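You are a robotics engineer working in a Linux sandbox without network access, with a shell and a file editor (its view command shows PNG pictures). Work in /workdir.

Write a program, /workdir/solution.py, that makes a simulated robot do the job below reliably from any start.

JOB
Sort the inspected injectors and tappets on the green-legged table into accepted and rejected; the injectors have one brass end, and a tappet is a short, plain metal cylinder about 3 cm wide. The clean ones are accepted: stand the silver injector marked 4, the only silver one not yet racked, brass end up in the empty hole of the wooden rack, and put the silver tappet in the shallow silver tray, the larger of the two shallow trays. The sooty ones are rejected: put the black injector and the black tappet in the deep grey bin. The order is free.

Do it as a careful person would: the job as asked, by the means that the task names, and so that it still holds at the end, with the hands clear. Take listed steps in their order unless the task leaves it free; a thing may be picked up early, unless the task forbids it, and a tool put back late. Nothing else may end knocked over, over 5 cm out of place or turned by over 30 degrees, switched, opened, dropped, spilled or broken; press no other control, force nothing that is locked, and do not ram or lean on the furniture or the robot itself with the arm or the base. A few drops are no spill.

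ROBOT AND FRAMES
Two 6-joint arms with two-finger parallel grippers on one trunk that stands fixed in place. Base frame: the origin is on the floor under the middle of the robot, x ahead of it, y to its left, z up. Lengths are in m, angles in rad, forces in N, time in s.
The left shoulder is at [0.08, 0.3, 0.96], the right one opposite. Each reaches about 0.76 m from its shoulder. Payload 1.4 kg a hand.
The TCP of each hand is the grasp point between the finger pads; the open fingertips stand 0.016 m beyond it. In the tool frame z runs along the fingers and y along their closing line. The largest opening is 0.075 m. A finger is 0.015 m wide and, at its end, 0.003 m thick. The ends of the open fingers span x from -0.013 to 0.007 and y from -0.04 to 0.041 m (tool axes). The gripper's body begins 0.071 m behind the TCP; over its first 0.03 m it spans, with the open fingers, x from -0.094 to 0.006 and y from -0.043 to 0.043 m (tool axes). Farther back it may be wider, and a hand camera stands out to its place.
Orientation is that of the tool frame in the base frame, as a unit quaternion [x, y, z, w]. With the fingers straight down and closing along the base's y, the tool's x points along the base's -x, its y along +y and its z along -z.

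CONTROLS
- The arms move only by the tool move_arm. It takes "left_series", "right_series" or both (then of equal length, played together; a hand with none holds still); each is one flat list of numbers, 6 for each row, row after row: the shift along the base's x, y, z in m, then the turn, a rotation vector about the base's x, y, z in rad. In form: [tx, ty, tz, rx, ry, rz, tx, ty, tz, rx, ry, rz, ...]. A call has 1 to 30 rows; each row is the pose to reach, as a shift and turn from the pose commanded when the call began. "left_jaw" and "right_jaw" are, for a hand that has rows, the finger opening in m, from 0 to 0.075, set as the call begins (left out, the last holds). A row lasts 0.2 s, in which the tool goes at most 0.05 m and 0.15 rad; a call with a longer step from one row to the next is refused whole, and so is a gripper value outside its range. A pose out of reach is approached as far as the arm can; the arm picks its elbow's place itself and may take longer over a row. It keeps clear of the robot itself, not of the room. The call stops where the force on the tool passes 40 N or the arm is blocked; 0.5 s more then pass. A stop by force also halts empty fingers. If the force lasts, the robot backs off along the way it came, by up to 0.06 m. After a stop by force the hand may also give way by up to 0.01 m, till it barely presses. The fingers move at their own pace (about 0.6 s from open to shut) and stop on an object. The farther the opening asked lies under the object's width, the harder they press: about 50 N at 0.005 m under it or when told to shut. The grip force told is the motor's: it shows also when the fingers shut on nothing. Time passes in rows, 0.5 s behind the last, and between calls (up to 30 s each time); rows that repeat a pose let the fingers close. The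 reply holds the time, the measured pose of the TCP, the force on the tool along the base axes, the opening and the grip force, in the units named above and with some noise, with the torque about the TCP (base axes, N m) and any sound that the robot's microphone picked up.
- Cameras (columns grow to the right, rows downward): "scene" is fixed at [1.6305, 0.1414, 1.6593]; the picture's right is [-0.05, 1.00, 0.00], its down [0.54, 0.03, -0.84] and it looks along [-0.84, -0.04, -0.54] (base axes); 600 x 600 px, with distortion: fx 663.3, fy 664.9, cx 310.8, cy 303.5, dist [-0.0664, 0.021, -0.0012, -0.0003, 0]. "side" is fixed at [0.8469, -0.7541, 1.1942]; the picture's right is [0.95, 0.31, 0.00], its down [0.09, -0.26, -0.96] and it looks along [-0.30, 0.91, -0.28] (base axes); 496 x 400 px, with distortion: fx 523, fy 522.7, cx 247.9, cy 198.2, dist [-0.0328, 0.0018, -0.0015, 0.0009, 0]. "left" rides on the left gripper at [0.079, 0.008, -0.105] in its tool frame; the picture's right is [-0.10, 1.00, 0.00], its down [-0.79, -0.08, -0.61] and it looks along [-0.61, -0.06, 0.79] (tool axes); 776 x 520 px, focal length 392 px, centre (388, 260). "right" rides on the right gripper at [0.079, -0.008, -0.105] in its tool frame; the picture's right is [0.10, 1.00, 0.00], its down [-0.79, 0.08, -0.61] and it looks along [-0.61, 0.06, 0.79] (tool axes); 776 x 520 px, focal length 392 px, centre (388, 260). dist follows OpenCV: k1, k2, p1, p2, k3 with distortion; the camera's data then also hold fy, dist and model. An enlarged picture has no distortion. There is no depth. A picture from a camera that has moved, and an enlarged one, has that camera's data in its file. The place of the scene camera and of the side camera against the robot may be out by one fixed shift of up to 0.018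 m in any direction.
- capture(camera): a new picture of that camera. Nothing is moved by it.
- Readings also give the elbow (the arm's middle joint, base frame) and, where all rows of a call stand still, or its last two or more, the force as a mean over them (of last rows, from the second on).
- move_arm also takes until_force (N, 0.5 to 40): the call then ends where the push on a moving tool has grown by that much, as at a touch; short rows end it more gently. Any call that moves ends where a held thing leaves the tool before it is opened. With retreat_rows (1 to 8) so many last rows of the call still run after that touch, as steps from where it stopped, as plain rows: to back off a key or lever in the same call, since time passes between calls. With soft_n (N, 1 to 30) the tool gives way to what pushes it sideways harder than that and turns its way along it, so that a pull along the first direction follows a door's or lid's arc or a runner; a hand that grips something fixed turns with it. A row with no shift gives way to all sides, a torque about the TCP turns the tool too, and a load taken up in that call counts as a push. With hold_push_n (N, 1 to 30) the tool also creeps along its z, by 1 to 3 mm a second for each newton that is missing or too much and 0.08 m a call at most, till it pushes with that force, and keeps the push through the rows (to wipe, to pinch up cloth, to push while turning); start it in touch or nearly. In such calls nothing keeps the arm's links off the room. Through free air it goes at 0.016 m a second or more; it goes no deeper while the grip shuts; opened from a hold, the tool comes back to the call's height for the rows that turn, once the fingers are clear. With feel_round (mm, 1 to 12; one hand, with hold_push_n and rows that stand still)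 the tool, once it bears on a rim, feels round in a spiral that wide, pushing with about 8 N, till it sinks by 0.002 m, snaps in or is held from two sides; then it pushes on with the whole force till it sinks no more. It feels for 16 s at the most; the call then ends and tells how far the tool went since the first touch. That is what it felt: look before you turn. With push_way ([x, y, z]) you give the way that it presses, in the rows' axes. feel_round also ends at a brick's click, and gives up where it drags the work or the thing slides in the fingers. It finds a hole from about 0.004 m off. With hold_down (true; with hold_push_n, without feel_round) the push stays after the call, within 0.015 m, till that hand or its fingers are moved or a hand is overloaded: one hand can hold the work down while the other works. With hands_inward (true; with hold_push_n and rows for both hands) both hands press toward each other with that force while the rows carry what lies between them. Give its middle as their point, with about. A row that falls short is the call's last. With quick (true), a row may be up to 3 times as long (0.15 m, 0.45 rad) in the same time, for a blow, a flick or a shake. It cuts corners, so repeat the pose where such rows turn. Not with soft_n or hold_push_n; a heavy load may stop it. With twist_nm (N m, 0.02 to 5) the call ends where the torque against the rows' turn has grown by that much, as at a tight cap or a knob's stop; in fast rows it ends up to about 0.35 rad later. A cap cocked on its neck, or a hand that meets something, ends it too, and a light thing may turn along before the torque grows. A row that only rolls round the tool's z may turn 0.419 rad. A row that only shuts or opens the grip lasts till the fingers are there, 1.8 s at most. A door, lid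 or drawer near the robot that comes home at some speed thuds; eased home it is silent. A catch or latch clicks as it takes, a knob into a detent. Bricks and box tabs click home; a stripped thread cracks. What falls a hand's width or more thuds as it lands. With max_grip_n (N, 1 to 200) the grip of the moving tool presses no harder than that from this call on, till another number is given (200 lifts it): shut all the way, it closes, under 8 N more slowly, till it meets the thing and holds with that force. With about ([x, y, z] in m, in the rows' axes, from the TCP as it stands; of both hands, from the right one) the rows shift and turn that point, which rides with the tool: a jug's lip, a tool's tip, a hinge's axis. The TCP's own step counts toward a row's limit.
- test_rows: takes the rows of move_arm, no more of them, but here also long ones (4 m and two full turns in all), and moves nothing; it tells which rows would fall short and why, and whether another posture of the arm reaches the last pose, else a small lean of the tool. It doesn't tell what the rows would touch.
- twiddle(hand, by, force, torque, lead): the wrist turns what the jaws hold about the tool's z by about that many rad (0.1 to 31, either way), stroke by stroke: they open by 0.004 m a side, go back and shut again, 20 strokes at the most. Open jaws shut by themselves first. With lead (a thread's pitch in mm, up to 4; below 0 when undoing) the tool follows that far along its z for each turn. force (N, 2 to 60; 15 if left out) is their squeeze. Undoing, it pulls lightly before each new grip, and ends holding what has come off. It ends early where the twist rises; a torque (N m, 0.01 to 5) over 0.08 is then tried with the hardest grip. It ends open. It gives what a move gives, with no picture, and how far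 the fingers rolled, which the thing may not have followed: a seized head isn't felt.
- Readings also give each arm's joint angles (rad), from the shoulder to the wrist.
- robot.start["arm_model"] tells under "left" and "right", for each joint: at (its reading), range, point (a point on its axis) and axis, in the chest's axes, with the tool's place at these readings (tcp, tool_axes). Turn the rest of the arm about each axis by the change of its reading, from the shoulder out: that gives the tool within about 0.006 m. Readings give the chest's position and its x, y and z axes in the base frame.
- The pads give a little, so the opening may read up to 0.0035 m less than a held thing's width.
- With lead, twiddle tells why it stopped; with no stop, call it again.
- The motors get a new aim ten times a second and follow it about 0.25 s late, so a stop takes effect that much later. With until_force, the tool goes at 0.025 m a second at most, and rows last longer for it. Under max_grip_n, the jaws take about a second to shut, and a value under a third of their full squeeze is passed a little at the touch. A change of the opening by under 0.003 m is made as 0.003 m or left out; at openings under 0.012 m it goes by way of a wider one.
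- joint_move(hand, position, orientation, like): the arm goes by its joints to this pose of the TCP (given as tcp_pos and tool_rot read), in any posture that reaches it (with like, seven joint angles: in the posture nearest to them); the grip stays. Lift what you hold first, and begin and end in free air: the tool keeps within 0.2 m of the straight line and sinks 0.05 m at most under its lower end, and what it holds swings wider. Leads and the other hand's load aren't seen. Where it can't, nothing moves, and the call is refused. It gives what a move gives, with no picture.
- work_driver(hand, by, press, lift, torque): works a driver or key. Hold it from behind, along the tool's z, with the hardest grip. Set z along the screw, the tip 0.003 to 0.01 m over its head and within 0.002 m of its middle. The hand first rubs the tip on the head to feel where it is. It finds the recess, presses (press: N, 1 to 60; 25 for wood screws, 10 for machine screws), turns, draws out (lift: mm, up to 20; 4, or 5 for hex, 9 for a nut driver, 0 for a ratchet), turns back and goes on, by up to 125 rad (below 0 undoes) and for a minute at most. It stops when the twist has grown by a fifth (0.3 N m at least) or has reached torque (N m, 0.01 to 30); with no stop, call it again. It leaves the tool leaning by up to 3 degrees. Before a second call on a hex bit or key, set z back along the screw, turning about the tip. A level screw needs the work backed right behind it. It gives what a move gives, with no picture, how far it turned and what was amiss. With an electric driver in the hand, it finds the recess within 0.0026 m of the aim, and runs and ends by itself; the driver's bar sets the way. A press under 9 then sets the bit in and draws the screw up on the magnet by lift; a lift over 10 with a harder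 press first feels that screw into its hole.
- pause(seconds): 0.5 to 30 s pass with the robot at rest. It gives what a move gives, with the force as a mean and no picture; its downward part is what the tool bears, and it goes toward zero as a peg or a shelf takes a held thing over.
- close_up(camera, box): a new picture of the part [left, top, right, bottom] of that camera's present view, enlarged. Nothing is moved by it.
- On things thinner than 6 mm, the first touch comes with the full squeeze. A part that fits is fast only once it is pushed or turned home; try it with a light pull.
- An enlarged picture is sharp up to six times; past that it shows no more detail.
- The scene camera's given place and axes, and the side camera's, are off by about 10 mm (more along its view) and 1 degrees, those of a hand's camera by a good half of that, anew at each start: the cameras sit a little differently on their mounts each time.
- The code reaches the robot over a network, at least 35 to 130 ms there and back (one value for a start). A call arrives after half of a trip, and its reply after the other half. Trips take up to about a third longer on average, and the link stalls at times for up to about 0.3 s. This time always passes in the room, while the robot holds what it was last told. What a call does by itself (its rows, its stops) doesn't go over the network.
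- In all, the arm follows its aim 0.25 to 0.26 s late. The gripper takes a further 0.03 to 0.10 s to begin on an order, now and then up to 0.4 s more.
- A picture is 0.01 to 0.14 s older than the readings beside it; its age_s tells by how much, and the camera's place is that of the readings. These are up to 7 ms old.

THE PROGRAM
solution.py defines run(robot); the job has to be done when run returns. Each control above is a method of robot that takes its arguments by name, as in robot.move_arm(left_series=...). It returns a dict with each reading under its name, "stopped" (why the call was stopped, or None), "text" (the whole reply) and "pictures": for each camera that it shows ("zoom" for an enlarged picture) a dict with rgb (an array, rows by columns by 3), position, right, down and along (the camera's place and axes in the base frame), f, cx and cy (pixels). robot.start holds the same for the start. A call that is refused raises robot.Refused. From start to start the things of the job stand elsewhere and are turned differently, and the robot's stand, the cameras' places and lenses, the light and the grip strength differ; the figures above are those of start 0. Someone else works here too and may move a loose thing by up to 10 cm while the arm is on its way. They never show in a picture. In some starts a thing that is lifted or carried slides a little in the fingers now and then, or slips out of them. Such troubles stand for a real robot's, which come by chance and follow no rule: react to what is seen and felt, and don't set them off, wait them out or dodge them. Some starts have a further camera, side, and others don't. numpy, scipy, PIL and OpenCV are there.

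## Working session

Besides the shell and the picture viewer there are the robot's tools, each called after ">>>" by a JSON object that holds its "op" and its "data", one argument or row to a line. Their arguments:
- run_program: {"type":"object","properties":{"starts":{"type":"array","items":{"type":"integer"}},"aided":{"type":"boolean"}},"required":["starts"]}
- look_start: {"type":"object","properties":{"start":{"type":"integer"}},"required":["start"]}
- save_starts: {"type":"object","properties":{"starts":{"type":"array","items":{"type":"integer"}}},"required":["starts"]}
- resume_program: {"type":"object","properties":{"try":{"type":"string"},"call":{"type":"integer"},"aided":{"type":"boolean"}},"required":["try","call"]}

Start 0 reads:
time: 0.0
left_tcp_pos: [0.3927, 0.3008, 0.8906]
left_tool_rot: [0.003, 1.0, 0.003, -0.01]
left_force: [-0.4, -0.4, 0.3]
left_moment: [-0.01, 0.0, -0.01]
left_gripper_width: 0.0751
left_finger_force: 0.1
left_joint angles: [0.002, 0.463, 0.0, 1.613, 1.086, 1.576, -0.005]
left_elbow: [0.1981, 0.3001, 1.1961]
right_tcp_pos: [0.3988, -0.3011, 0.885]
right_tool_rot: [0.0, 1.0, 0.004, 0.005]
right_force: [0.4, -0.4, -0.1]
right_moment: [0.01, 0.01, 0.0]
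right_gripper_width: 0.0751
right_finger_force: 0.0
right_joint angles: [-0.005, 0.466, 0.0, 1.628, 1.038, 1.564, -0.007]
right_elbow: [0.1982, -0.3009, 1.1961]
chest position: [-0.0002, -0.0001, 0.9599]
chest axes: [[1.0, 0.0, 0.0], [0.0, 1.0, 0.0], [0.0, 0.0, 1.0]]
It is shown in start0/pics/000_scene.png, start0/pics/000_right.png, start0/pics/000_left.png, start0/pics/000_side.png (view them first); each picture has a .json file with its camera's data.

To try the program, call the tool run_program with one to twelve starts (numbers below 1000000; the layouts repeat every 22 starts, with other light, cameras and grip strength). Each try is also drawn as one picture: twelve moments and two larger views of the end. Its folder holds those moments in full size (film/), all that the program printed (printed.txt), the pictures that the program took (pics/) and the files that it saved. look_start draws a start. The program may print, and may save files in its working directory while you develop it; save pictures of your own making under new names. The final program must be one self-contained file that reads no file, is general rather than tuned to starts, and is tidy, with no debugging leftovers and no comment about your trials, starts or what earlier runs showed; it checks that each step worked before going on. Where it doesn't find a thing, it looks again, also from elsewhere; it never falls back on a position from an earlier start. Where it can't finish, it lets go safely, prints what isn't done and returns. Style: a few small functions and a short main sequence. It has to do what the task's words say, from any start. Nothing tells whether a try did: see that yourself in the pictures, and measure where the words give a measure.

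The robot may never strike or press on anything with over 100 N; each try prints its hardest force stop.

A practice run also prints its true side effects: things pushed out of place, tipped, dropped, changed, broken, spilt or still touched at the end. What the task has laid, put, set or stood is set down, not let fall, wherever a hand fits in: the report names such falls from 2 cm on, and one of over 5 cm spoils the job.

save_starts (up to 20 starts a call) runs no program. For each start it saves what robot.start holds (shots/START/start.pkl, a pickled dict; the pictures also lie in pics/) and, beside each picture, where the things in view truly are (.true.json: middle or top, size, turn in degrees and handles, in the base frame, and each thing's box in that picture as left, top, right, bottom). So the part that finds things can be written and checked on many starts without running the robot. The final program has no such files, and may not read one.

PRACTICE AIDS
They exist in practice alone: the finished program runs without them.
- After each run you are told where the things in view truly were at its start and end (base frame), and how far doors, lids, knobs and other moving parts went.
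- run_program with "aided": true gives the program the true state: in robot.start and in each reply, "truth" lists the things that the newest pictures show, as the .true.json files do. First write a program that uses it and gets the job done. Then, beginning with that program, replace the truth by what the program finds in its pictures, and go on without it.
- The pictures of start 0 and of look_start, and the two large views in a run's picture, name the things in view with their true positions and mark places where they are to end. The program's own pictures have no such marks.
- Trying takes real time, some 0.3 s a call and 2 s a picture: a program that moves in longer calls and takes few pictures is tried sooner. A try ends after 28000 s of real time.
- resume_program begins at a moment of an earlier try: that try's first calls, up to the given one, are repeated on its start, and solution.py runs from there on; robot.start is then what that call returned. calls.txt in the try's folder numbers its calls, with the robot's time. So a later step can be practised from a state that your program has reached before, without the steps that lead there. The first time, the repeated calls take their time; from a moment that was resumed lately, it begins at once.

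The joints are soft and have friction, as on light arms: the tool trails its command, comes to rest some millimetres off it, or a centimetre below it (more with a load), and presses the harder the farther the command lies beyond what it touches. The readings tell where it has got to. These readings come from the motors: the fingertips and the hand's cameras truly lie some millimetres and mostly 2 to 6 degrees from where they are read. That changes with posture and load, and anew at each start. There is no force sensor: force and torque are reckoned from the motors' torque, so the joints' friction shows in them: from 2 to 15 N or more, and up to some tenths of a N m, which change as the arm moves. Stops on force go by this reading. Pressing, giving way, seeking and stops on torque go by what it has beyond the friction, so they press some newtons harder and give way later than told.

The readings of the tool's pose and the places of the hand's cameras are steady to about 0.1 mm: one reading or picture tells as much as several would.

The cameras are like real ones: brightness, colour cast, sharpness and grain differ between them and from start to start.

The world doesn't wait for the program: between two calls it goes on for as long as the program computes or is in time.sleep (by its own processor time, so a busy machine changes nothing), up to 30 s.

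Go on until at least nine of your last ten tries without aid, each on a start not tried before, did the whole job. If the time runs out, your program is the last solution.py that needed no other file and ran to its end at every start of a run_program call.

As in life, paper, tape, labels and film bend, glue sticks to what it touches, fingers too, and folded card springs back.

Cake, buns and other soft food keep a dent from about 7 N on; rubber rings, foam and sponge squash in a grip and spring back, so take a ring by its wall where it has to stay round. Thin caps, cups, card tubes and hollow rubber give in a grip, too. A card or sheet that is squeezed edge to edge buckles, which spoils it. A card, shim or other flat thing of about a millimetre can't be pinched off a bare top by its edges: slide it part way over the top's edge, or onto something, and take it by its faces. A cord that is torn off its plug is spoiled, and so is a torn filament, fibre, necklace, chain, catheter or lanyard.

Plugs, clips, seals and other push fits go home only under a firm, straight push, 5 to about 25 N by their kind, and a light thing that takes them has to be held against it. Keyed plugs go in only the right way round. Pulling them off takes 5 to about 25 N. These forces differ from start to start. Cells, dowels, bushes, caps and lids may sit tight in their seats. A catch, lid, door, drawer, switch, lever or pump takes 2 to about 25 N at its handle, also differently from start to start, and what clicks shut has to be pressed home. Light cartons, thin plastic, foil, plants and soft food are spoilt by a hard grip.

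```bash
cd /workdir; ls -laR . | head -50; cat start0/pics/*.json; nproc; free -g; python3 -V; pip list 2>/dev/null
```

```text
.:
total 16
drwxr-xr-x  4 agent agent 4096 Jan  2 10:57 .
drwxr-xr-x 22 root  root  4096 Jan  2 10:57 ..
drwxr-xr-x  2 agent agent 4096 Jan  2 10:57 pics
drwxr-xr-x  3 agent agent 4096 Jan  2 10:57 start0

./pics:
total 8
drwxr-xr-x 2 agent agent 4096 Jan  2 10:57 .
drwxr-xr-x 4 agent agent 4096 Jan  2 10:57 ..

./start0:
total 12
drwxr-xr-x 3 agent agent 4096 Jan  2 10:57 .
drwxr-xr-x 4 agent agent 4096 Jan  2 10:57 ..
drwxr-xr-x 2 agent agent 4096 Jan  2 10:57 pics

./start0/pics:
total 1824
drwxr-xr-x 2 agent agent   4096 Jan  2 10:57 .
drwxr-xr-x 3 agent agent   4096 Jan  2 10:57 ..
-rw-r--r-- 1 agent agent    199 Jan  1  1970 000_left.json
-rw-r--r-- 1 agent agent 536974 Jan  1  1970 000_left.png
-rw-r--r-- 1 agent agent    199 Jan  1  1970 000_right.json
-rw-r--r-- 1 agent agent 483532 Jan  1  1970 000_right.png
-rw-r--r-- 1 agent agent    276 Jan  1  1970 000_scene.json
-rw-r--r-- 1 agent agent 480284 Jan  1  1970 000_scene.png
-rw-r--r-- 1 agent agent    277 Jan  1  1970 000_side.json
-rw-r--r-- 1 agent agent 328457 Jan  1  1970 000_side.png
{"position": [0.3153, 0.3082, 0.9968], "right": [0.1057, 0.9944, 0.0041], "down": [0.7982, -0.0873, 0.5962], "along": [0.5931, -0.0598, -0.8029], "f": 391.7, "cx": 388.0, "cy": 260.0, "age_s": 0.041}{"position": [0.3181, -0.3106, 0.9883], "right": [-0.0969, 0.9953, 0.0058], "down": [0.7814, 0.0724, 0.6199], "along": [0.6165, 0.0647, -0.7847], "f": 391.7, "cx": 388.0, "cy": 260.0, "age_s": 0.026}{"position": [1.6305, 0.1414, 1.6593], "right": [-0.0473, 0.9989, 0.0], "down": [0.5365, 0.0254, -0.8435], "along": [-0.8426, -0.0399, -0.5371], "f": 663.3, "cx": 310.8, "cy": 303.5, "fy": 664.9, "dist": [-0.0664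, 0.021, -0.0012, -0.0003, 0], "model": "radial", "age_s": 0.05}{"position": [0.8469, -0.7541, 1.1942], "right": [0.9508, 0.3099, 0.0], "down": [0.0854, -0.2621, -0.9613], "along": [-0.2979, 0.9139, -0.2757], "f": 523.0, "cx": 247.9, "cy": 198.2, "fy": 522.7, "dist": [-0.0328, 0.0018, -0.0015, 0.0009, 0], "model": "radial", "age_s": 0.034}2
               total        used        free      shared  buff/cache   available
Mem:               3           0           3           0           0           3
Swap:              0           0           0
Python 3.13.15
```

View /workdir/start0/pics/000_scene.png

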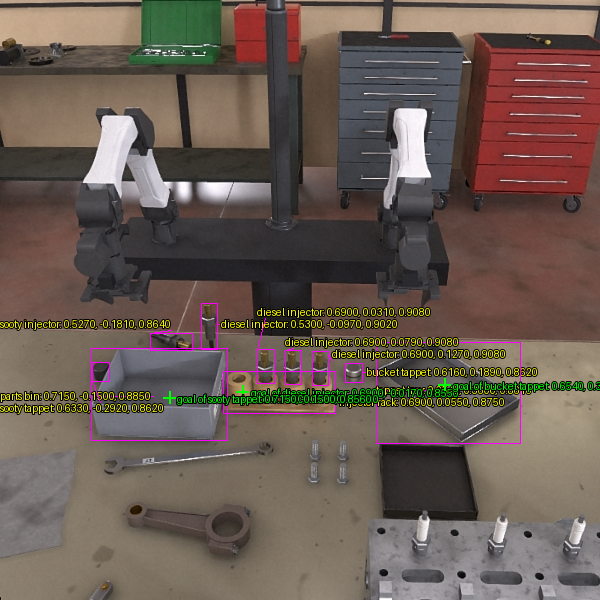

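View /workdir/start0/pics/000_right.png

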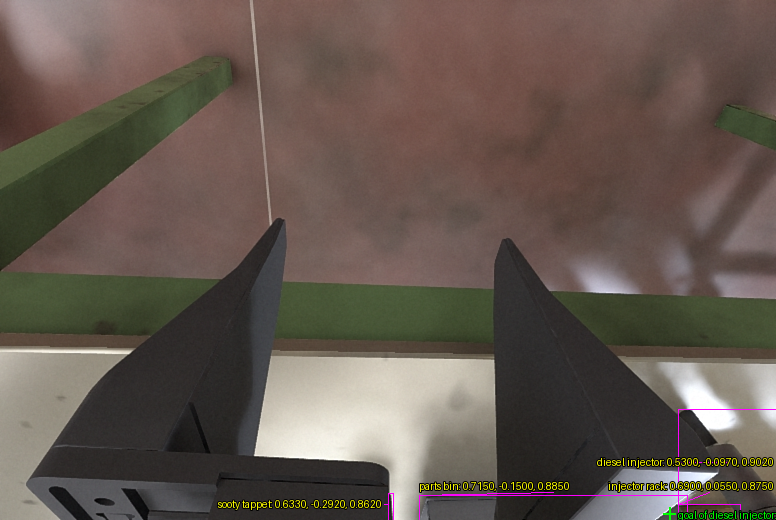

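View /workdir/start0/pics/000_left.png

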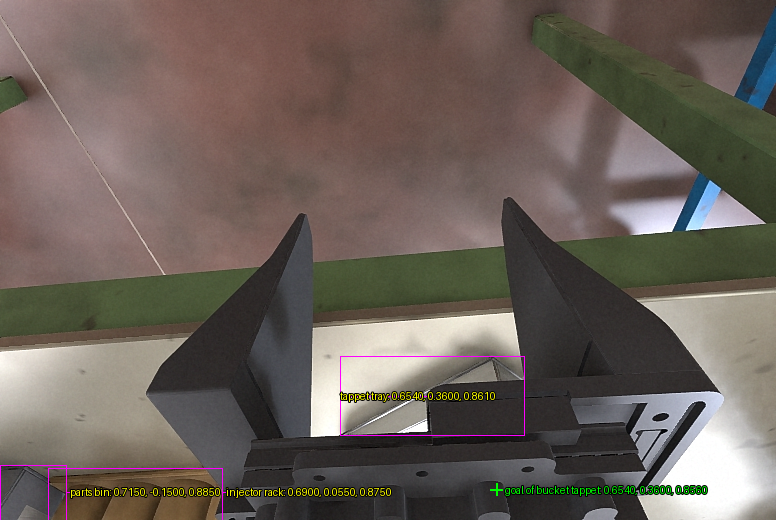

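View /workdir/start0/pics/000_side.png

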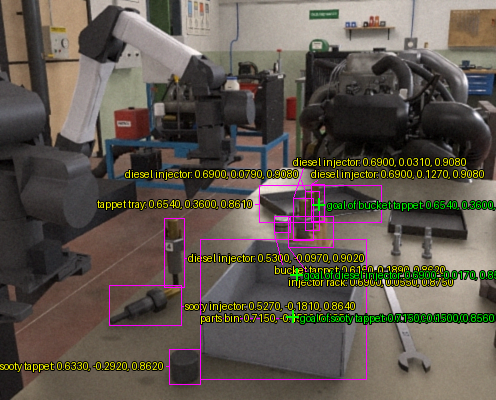

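>>> {"op": "save_starts", "data": {
  "starts": [0,1,2,3,4,5,6,7,8,9,10,11,12,13,14,15,16,17,18,19]
}}

```text
shots/0: start.pkl, pics/000_scene.true.json, pics/000_right.true.json, pics/000_left.true.json, pics/000_side.true.json
shots/1: start.pkl, pics/000_scene.true.json, pics/000_right.true.json, pics/000_left.true.json, pics/000_side.true.json
shots/2: start.pkl, pics/000_scene.true.json, pics/000_right.true.json, pics/000_left.true.json, pics/000_side.true.json
shots/3: start.pkl, pics/000_scene.true.json, pics/000_right.true.json, pics/000_left.true.json, pics/000_side.true.json
shots/4: start.pkl, pics/000_scene.true.json, pics/000_right.true.json, pics/000_left.true.json, pics/000_side.true.json
shots/5: start.pkl, pics/000_scene.true.json, pics/000_right.true.json, pics/000_left.true.json, pics/000_side.true.json
shots/6: start.pkl, pics/000_scene.true.json, pics/000_right.true.json, pics/000_left.true.json, pics/000_side.true.json
shots/7: start.pkl, pics/000_scene.true.json, pics/000_right.true.json, pics/000_left.true.json, pics/000_side.true.json
shots/8: start.pkl, pics/000_scene.true.json, pics/000_right.true.json, pics/000_left.true.json, pics/000_side.true.json
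shots/9: start.pkl, pics/000_scene.true.json, pics/000_right.true.json, pics/000_left.true.json, pics/000_side.true.json
shots/10: start.pkl, pics/000_scene.true.json, pics/000_right.true.json, pics/000_left.true.json, pics/000_side.true.json
shots/11: start.pkl, pics/000_scene.true.json, pics/000_right.true.json, pics/000_left.true.json, pics/000_side.true.json
shots/12: start.pkl, pics/000_scene.true.json, pics/000_right.true.json, pics/000_left.true.json, pics/000_side.true.json
shots/13: start.pkl, pics/000_scene.true.json, pics/000_right.true.json, pics/000_left.true.json, pics/000_side.true.json
shots/14: start.pkl, pics/000_scene.true.json, pics/000_right.true.json, pics/000_left.true.json, pics/000_side.true.json
shots/15: start.pkl, pics/000_scene.true.json, pics/000_right.true.json, pics/000_left.true.json, pics/000_side.true.json
shots/16: start.pkl, pics/000_scene.true.json, pics/000_right.true.json, pics/000_left.true.json, pics/000_side.true.json
shots/17: start.pkl, pics/000_scene.true.json, pics/000_right.true.json, pics/000_left.true.json, pics/000_side.true.json
shots/18: start.pkl, pics/000_scene.true.json, pics/000_right.true.json, pics/000_left.true.json, pics/000_side.true.json
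shots/19: start.pkl, pics/000_scene.true.json, pics/000_right.true.json, pics/000_left.true.json, pics/000_side.true.json
```

>>> {"op": "save_starts", "data": {
  "starts": [20,21,22,23,24,25,26,27,28,29,30,31,32,33,34,35,36,37,38,39]
}}

```text
shots/20: start.pkl, pics/000_scene.true.json, pics/000_right.true.json, pics/000_left.true.json, pics/000_side.true.json
shots/21: start.pkl, pics/000_scene.true.json, pics/000_right.true.json, pics/000_left.true.json, pics/000_side.true.json
shots/22: start.pkl, pics/000_scene.true.json, pics/000_right.true.json, pics/000_left.true.json, pics/000_side.true.json
shots/23: start.pkl, pics/000_scene.true.json, pics/000_right.true.json, pics/000_left.true.json, pics/000_side.true.json
shots/24: start.pkl, pics/000_scene.true.json, pics/000_right.true.json, pics/000_left.true.json, pics/000_side.true.json
shots/25: start.pkl, pics/000_scene.true.json, pics/000_right.true.json, pics/000_left.true.json, pics/000_side.true.json
shots/26: start.pkl, pics/000_scene.true.json, pics/000_right.true.json, pics/000_left.true.json, pics/000_side.true.json
shots/27: start.pkl, pics/000_scene.true.json, pics/000_right.true.json, pics/000_left.true.json, pics/000_side.true.json
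shots/28: start.pkl, pics/000_scene.true.json, pics/000_right.true.json, pics/000_left.true.json, pics/000_side.true.json
shots/29: start.pkl, pics/000_scene.true.json, pics/000_right.true.json, pics/000_left.true.json, pics/000_side.true.json
shots/30: start.pkl, pics/000_scene.true.json, pics/000_right.true.json, pics/000_left.true.json, pics/000_side.true.json
shots/31: start.pkl, pics/000_scene.true.json, pics/000_right.true.json, pics/000_left.true.json, pics/000_side.true.json
shots/32: start.pkl, pics/000_scene.true.json, pics/000_right.true.json, pics/000_left.true.json, pics/000_side.true.json
shots/33: start.pkl, pics/000_scene.true.json, pics/000_right.true.json, pics/000_left.true.json, pics/000_side.true.json
shots/34: start.pkl, pics/000_scene.true.json, pics/000_right.true.json, pics/000_left.true.json, pics/000_side.true.json
shots/35: start.pkl, pics/000_scene.true.json, pics/000_right.true.json, pics/000_left.true.json, pics/000_side.true.json
shots/36: start.pkl, pics/000_scene.true.json, pics/000_right.true.json, pics/000_left.true.json, pics/000_side.true.json
shots/37: start.pkl, pics/000_scene.true.json, pics/000_right.true.json, pics/000_left.true.json, pics/000_side.true.json
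shots/38: start.pkl, pics/000_scene.true.json, pics/000_right.true.json, pics/000_left.true.json, pics/000_side.true.json
shots/39: start.pkl, pics/000_scene.true.json, pics/000_right.true.json, pics/000_left.true.json, pics/000_side.true.json
```

```bash
cd /workdir; ls -R shots/0; cat shots/0/pics/000_scene.true.json; echo; python3 -c "
import pickle
d=pickle.load(open('shots/0/start.pkl','rb'))
for k,v in d.items():
    if k=='pictures':
        for c,p in v.items(): print(c,{a:(b.shape if a=='rgb' else b) for a,b in p.items()})
    else: print(k,v)
"; python3 -c "import cv2,scipy,numpy,PIL;print(cv2.__version__,scipy.__version__,numpy.__version__,PIL.__version__)"; python3 -c "import torch" ; python3 -c "import sklearn"; python3 -c "import matplotlib"; which gcc g++ cc
```

```text
shots/0:
pics
start.pkl

shots/0/pics:
000_left.json
000_left.png
000_left.true.json
000_right.json
000_right.png
000_right.true.json
000_scene.json
000_scene.png
000_scene.true.json
000_side.json
000_side.png
000_side.true.json
{"time_s": 0.0, "things": [{"name": "diesel injector", "centre": [0.53, -0.097, 0.902], "size": [0.031, 0.027, 0.105], "yaw": -2.0, "tilt": 0, "foot_top_z": [0.85, 0.955], "box": [201, 303, 217, 349]}, {"name": "injector rack fourth hole", "top": [0.69, -0.017, 0.855], "size": [0.025, 0.025], "yaw": -90.0}, {"name": "bucket tappet", "centre": [0.616, 0.189, 0.862], "size": [0.031, 0.031, 0.025], "yaw": -135.0, "tilt": 0, "foot_top_z": [0.85, 0.875], "box": [345, 363, 362, 382]}, {"name": "tappet tray", "centre": [0.654, 0.36, 0.861], "size": [0.22, 0.15, 0.022], "yaw": -141.0, "tilt": 0, "foot_top_z": [0.85, 0.872], "box": [376, 342, 520, 443]}, {"name": "sooty injector", "centre": [0.527, -0.181, 0.864], "size": [0.106, 0.031, 0.028], "yaw": 61.0, "tilt": 0, "foot_top_z":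 [0.85, 0.878], "box": [150, 333, 192, 350]}, {"name": "parts bin", "centre": [0.715, -0.15, 0.885], "size": [0.16, 0.2, 0.07], "yaw": -180.0, "tilt": 0, "foot_top_z": [0.85, 0.92], "box": [91, 348, 227, 440]}, {"name": "sooty tappet", "centre": [0.633, -0.292, 0.862], "size": [0.031, 0.031, 0.025], "yaw": -170.0, "tilt": 0, "foot_top_z": [0.85, 0.875], "box": [92, 362, 109, 381]}, {"name": "diesel injector", "centre": [0.69, 0.127, 0.908], "size": [0.031, 0.027, 0.105], "yaw": 180.0, "tilt": 0, "foot_top_z": [0.856, 0.961], "box": [312, 351, 328, 385]}, {"name": "diesel injector", "centre": [0.69, 0.079, 0.908], "size": [0.031, 0.027, 0.105], "yaw": -180.0, "tilt": 0, "foot_top_z": [0.856, 0.961], "box": [285, 350, 301, 384]}, {"name": "injector rack", "centre": [0.69, 0.055, 0.875], "size": [0.2, 0.06, 0.05], "yaw": -90.0, "tilt": 0, "foot_top_z": [0.85, 0.9], "box": [223, 371, 335, 413]}, {"name": "diesel injector", "centre": [0.69, 0.031, 0.908], "size": [0.031, 0.027, 0.105], "yaw": -180.0, "tilt": 0, "foot_top_z": [0.856, 0.961], "box": [257, 349, 274, 383]}]}
stopped None
text time: 0.0
left_tcp_pos: [0.3927, 0.3008, 0.8906]
left_tool_rot: [0.003, 1.0, 0.003, -0.01]
left_force: [-0.4, -0.4, 0.3]
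left_moment: [-0.01, 0.0, -0.01]
left_gripper_width: 0.0751
left_finger_force: 0.1
left_joint angles: [0.002, 0.463, 0.0, 1.613, 1.086, 1.576, -0.005]
left_elbow: [0.1981, 0.3001, 1.1961]
right_tcp_pos: [0.3988, -0.3011, 0.885]
right_tool_rot: [0.0, 1.0, 0.004, 0.005]
right_force: [0.4, -0.4, -0.1]
right_moment: [0.01, 0.01, 0.0]
right_gripper_width: 0.0751
right_finger_force: 0.0
right_joint angles: [-0.005, 0.466, 0.0, 1.628, 1.038, 1.564, -0.007]
right_elbow: [0.1982, -0.3009, 1.1961]
chest position: [-0.0002, -0.0001, 0.9599]
chest axes: [[1.0, 0.0, 0.0], [0.0, 1.0, 0.0], [0.0, 0.0, 1.0]]
time 0.0
left_tcp_pos [0.3927, 0.3008, 0.8906]
left_tool_rot [0.003, 1.0, 0.003, -0.01]
left_force [-0.4, -0.4, 0.3]
left_moment [-0.01, 0.0, -0.01]
left_gripper_width 0.0751
left_finger_force 0.1
left_joint angles [0.002, 0.463, 0.0, 1.613, 1.086, 1.576, -0.005]
left_elbow [0.1981, 0.3001, 1.1961]
right_tcp_pos [0.3988, -0.3011, 0.885]
right_tool_rot [0.0, 1.0, 0.004, 0.005]
right_force [0.4, -0.4, -0.1]
right_moment [0.01, 0.01, 0.0]
right_gripper_width 0.0751
right_finger_force 0.0
right_joint angles [-0.005, 0.466, 0.0, 1.628, 1.038, 1.564, -0.007]
right_elbow [0.1982, -0.3009, 1.1961]
chest position [-0.0002, -0.0001, 0.9599]
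chest axes [[1.0, 0.0, 0.0], [0.0, 1.0, 0.0], [0.0, 0.0, 1.0]]
scene {'position': array([1.6305, 0.1414, 1.6593]), 'right': array([-0.0473,  0.9989,  0.    ]), 'down': array([ 0.5365,  0.0254, -0.8435]), 'along': array([-0.8426, -0.0399, -0.5371]), 'f': 663.3, 'cx': 310.8, 'cy': 303.5, 'fy': 664.9, 'dist': array([-0.0664,  0.021 , -0.0012, -0.0003,  0.    ]), 'model': 'radial', 'age_s': 0.05, 'rgb': (600, 600, 3)}
right {'position': array([ 0.3181, -0.3106,  0.9883]), 'right': array([-0.0969,  0.9953,  0.0058]), 'down': array([0.7814, 0.0724, 0.6199]), 'along': array([ 0.6165,  0.0647, -0.7847]), 'f': 391.7, 'cx': 388.0, 'cy': 260.0, 'age_s': 0.026, 'rgb': (520, 776, 3)}
left {'position': array([0.3153, 0.3082, 0.9968]), 'right': array([0.1057, 0.9944, 0.0041]), 'down': array([ 0.7982, -0.0873,  0.5962]), 'along': array([ 0.5931, -0.0598, -0.8029]), 'f': 391.7, 'cx': 388.0, 'cy': 260.0, 'age_s': 0.041, 'rgb': (520, 776, 3)}
side {'position': array([ 0.8469, -0.7541,  1.1942]), 'right': array([0.9508, 0.3099, 0.    ]), 'down': array([ 0.0854, -0.2621, -0.9613]), 'along': array([-0.2979,  0.9139, -0.2757]), 'f': 523.0, 'cx': 247.9, 'cy': 198.2, 'fy': 522.7, 'dist': array([-0.0328,  0.0018, -0.0015,  0.0009,  0.    ]), 'model': 'radial', 'age_s': 0.034, 'rgb': (400, 496, 3)}
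arm_model {'left': {'at': [0.00192, 0.46321, 0.0, 1.61321, 1.08507, 1.57673, -0.00506], 'range': [[-2.58309, 3.01942], [-1.53589, 2.05949], [0.0, 0.0], [0.03491, 3.05433], [-1.53589, 1.53589], [0.03491, 3.10669], [-2.05949, 2.05949]], 'point': [[0.06, 0.3, -0.0409], [0.08, 0.2999, 0.0], [0.08, 0.2999, 0.0], [0.198, 0.2997, 0.2362], [0.4414, 0.2993, 0.17], [0.4794, 0.2992, 0.0952], [0.4392, 0.2995, 0.0607]], 'axis': [[0.0, 0.0, -1.0], [0.0019, 1.0, 0.0], [0.0, 0.0, 0.0], [0.0019, 1.0, 0.0], [0.0019, 1.0, 0.0], [0.9998, -0.0019, -0.0199], [0.0199, -0.006, 0.9998]], 'slides': [False, False, False, False, False, False, False], 'tcp': [0.3926, 0.3006, -0.0694], 'tool_axes': [[-0.9998, 0.007, 0.0199], [0.0071, 1.0, 0.0059], [-0.0199, 0.006, -0.9998]]}, 'right': {'at': [-0.00576, 0.46548, 0.0, 1.62839, 1.03917, 1.56416, -0.00611], 'range': [[-2.58309, 3.01942], [-1.53589, 2.05949], [0.0, 0.0], [0.03491, 3.05433], [-1.53589, 1.53589], [0.03491, 3.10669], [-2.05949, 2.05949]], 'point': [[0.06, -0.3, -0.0409], [0.08, -0.3001, 0.0], [0.08, -0.3001, 0.0], [0.1985, -0.3008, 0.2359], [0.4407, -0.3021, 0.1655], [0.4808, -0.3024, 0.0919], [0.4416, -0.3019, 0.0562]], 'axis': [[0.0, 0.0, 1.0], [0.0057, 1.0, 0.0], [0.0, 0.0, 0.0], [0.0057, 1.0, 0.0], [0.0057, 1.0, 0.0], [-0.9999, 0.0057, -0.0086], [0.0086, 0.0066, -0.9999]], 'slides': [False, False, False, False, False, False, False], 'tcp': [0.3988, -0.3011, -0.0751], 'tool_axes': [[-1.0, -0.0005, -0.0086], [-0.0005, 1.0, 0.0066], [0.0086, 0.0066, -0.9999]]}}
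4.12.0 1.16.1 2.3.5 12.3.0Traceback (most recent call last):
  File "<string>", line 1, in <module>
    import torch
ModuleNotFoundError: No module named 'torch'
Traceback (most recent call last):
  File "<string>", line 1, in <module>
    import sklearn
ModuleNotFoundError: No module named 'sklearn'
Traceback (most recent call last):
  File "<string>", line 1, in <module>
    import matplotlib
ModuleNotFoundError: No module named 'matplotlib'
which: no gcc in (/usr/local/sbin:/usr/local/bin:/usr/sbin:/usr/bin:/sbin:/bin)
which: no g++ in (/usr/local/sbin:/usr/local/bin:/usr/sbin:/usr/bin:/sbin:/bin)
which: no cc in (/usr/local/sbin:/usr/local/bin:/usr/sbin:/usr/bin:/sbin:/bin)
```

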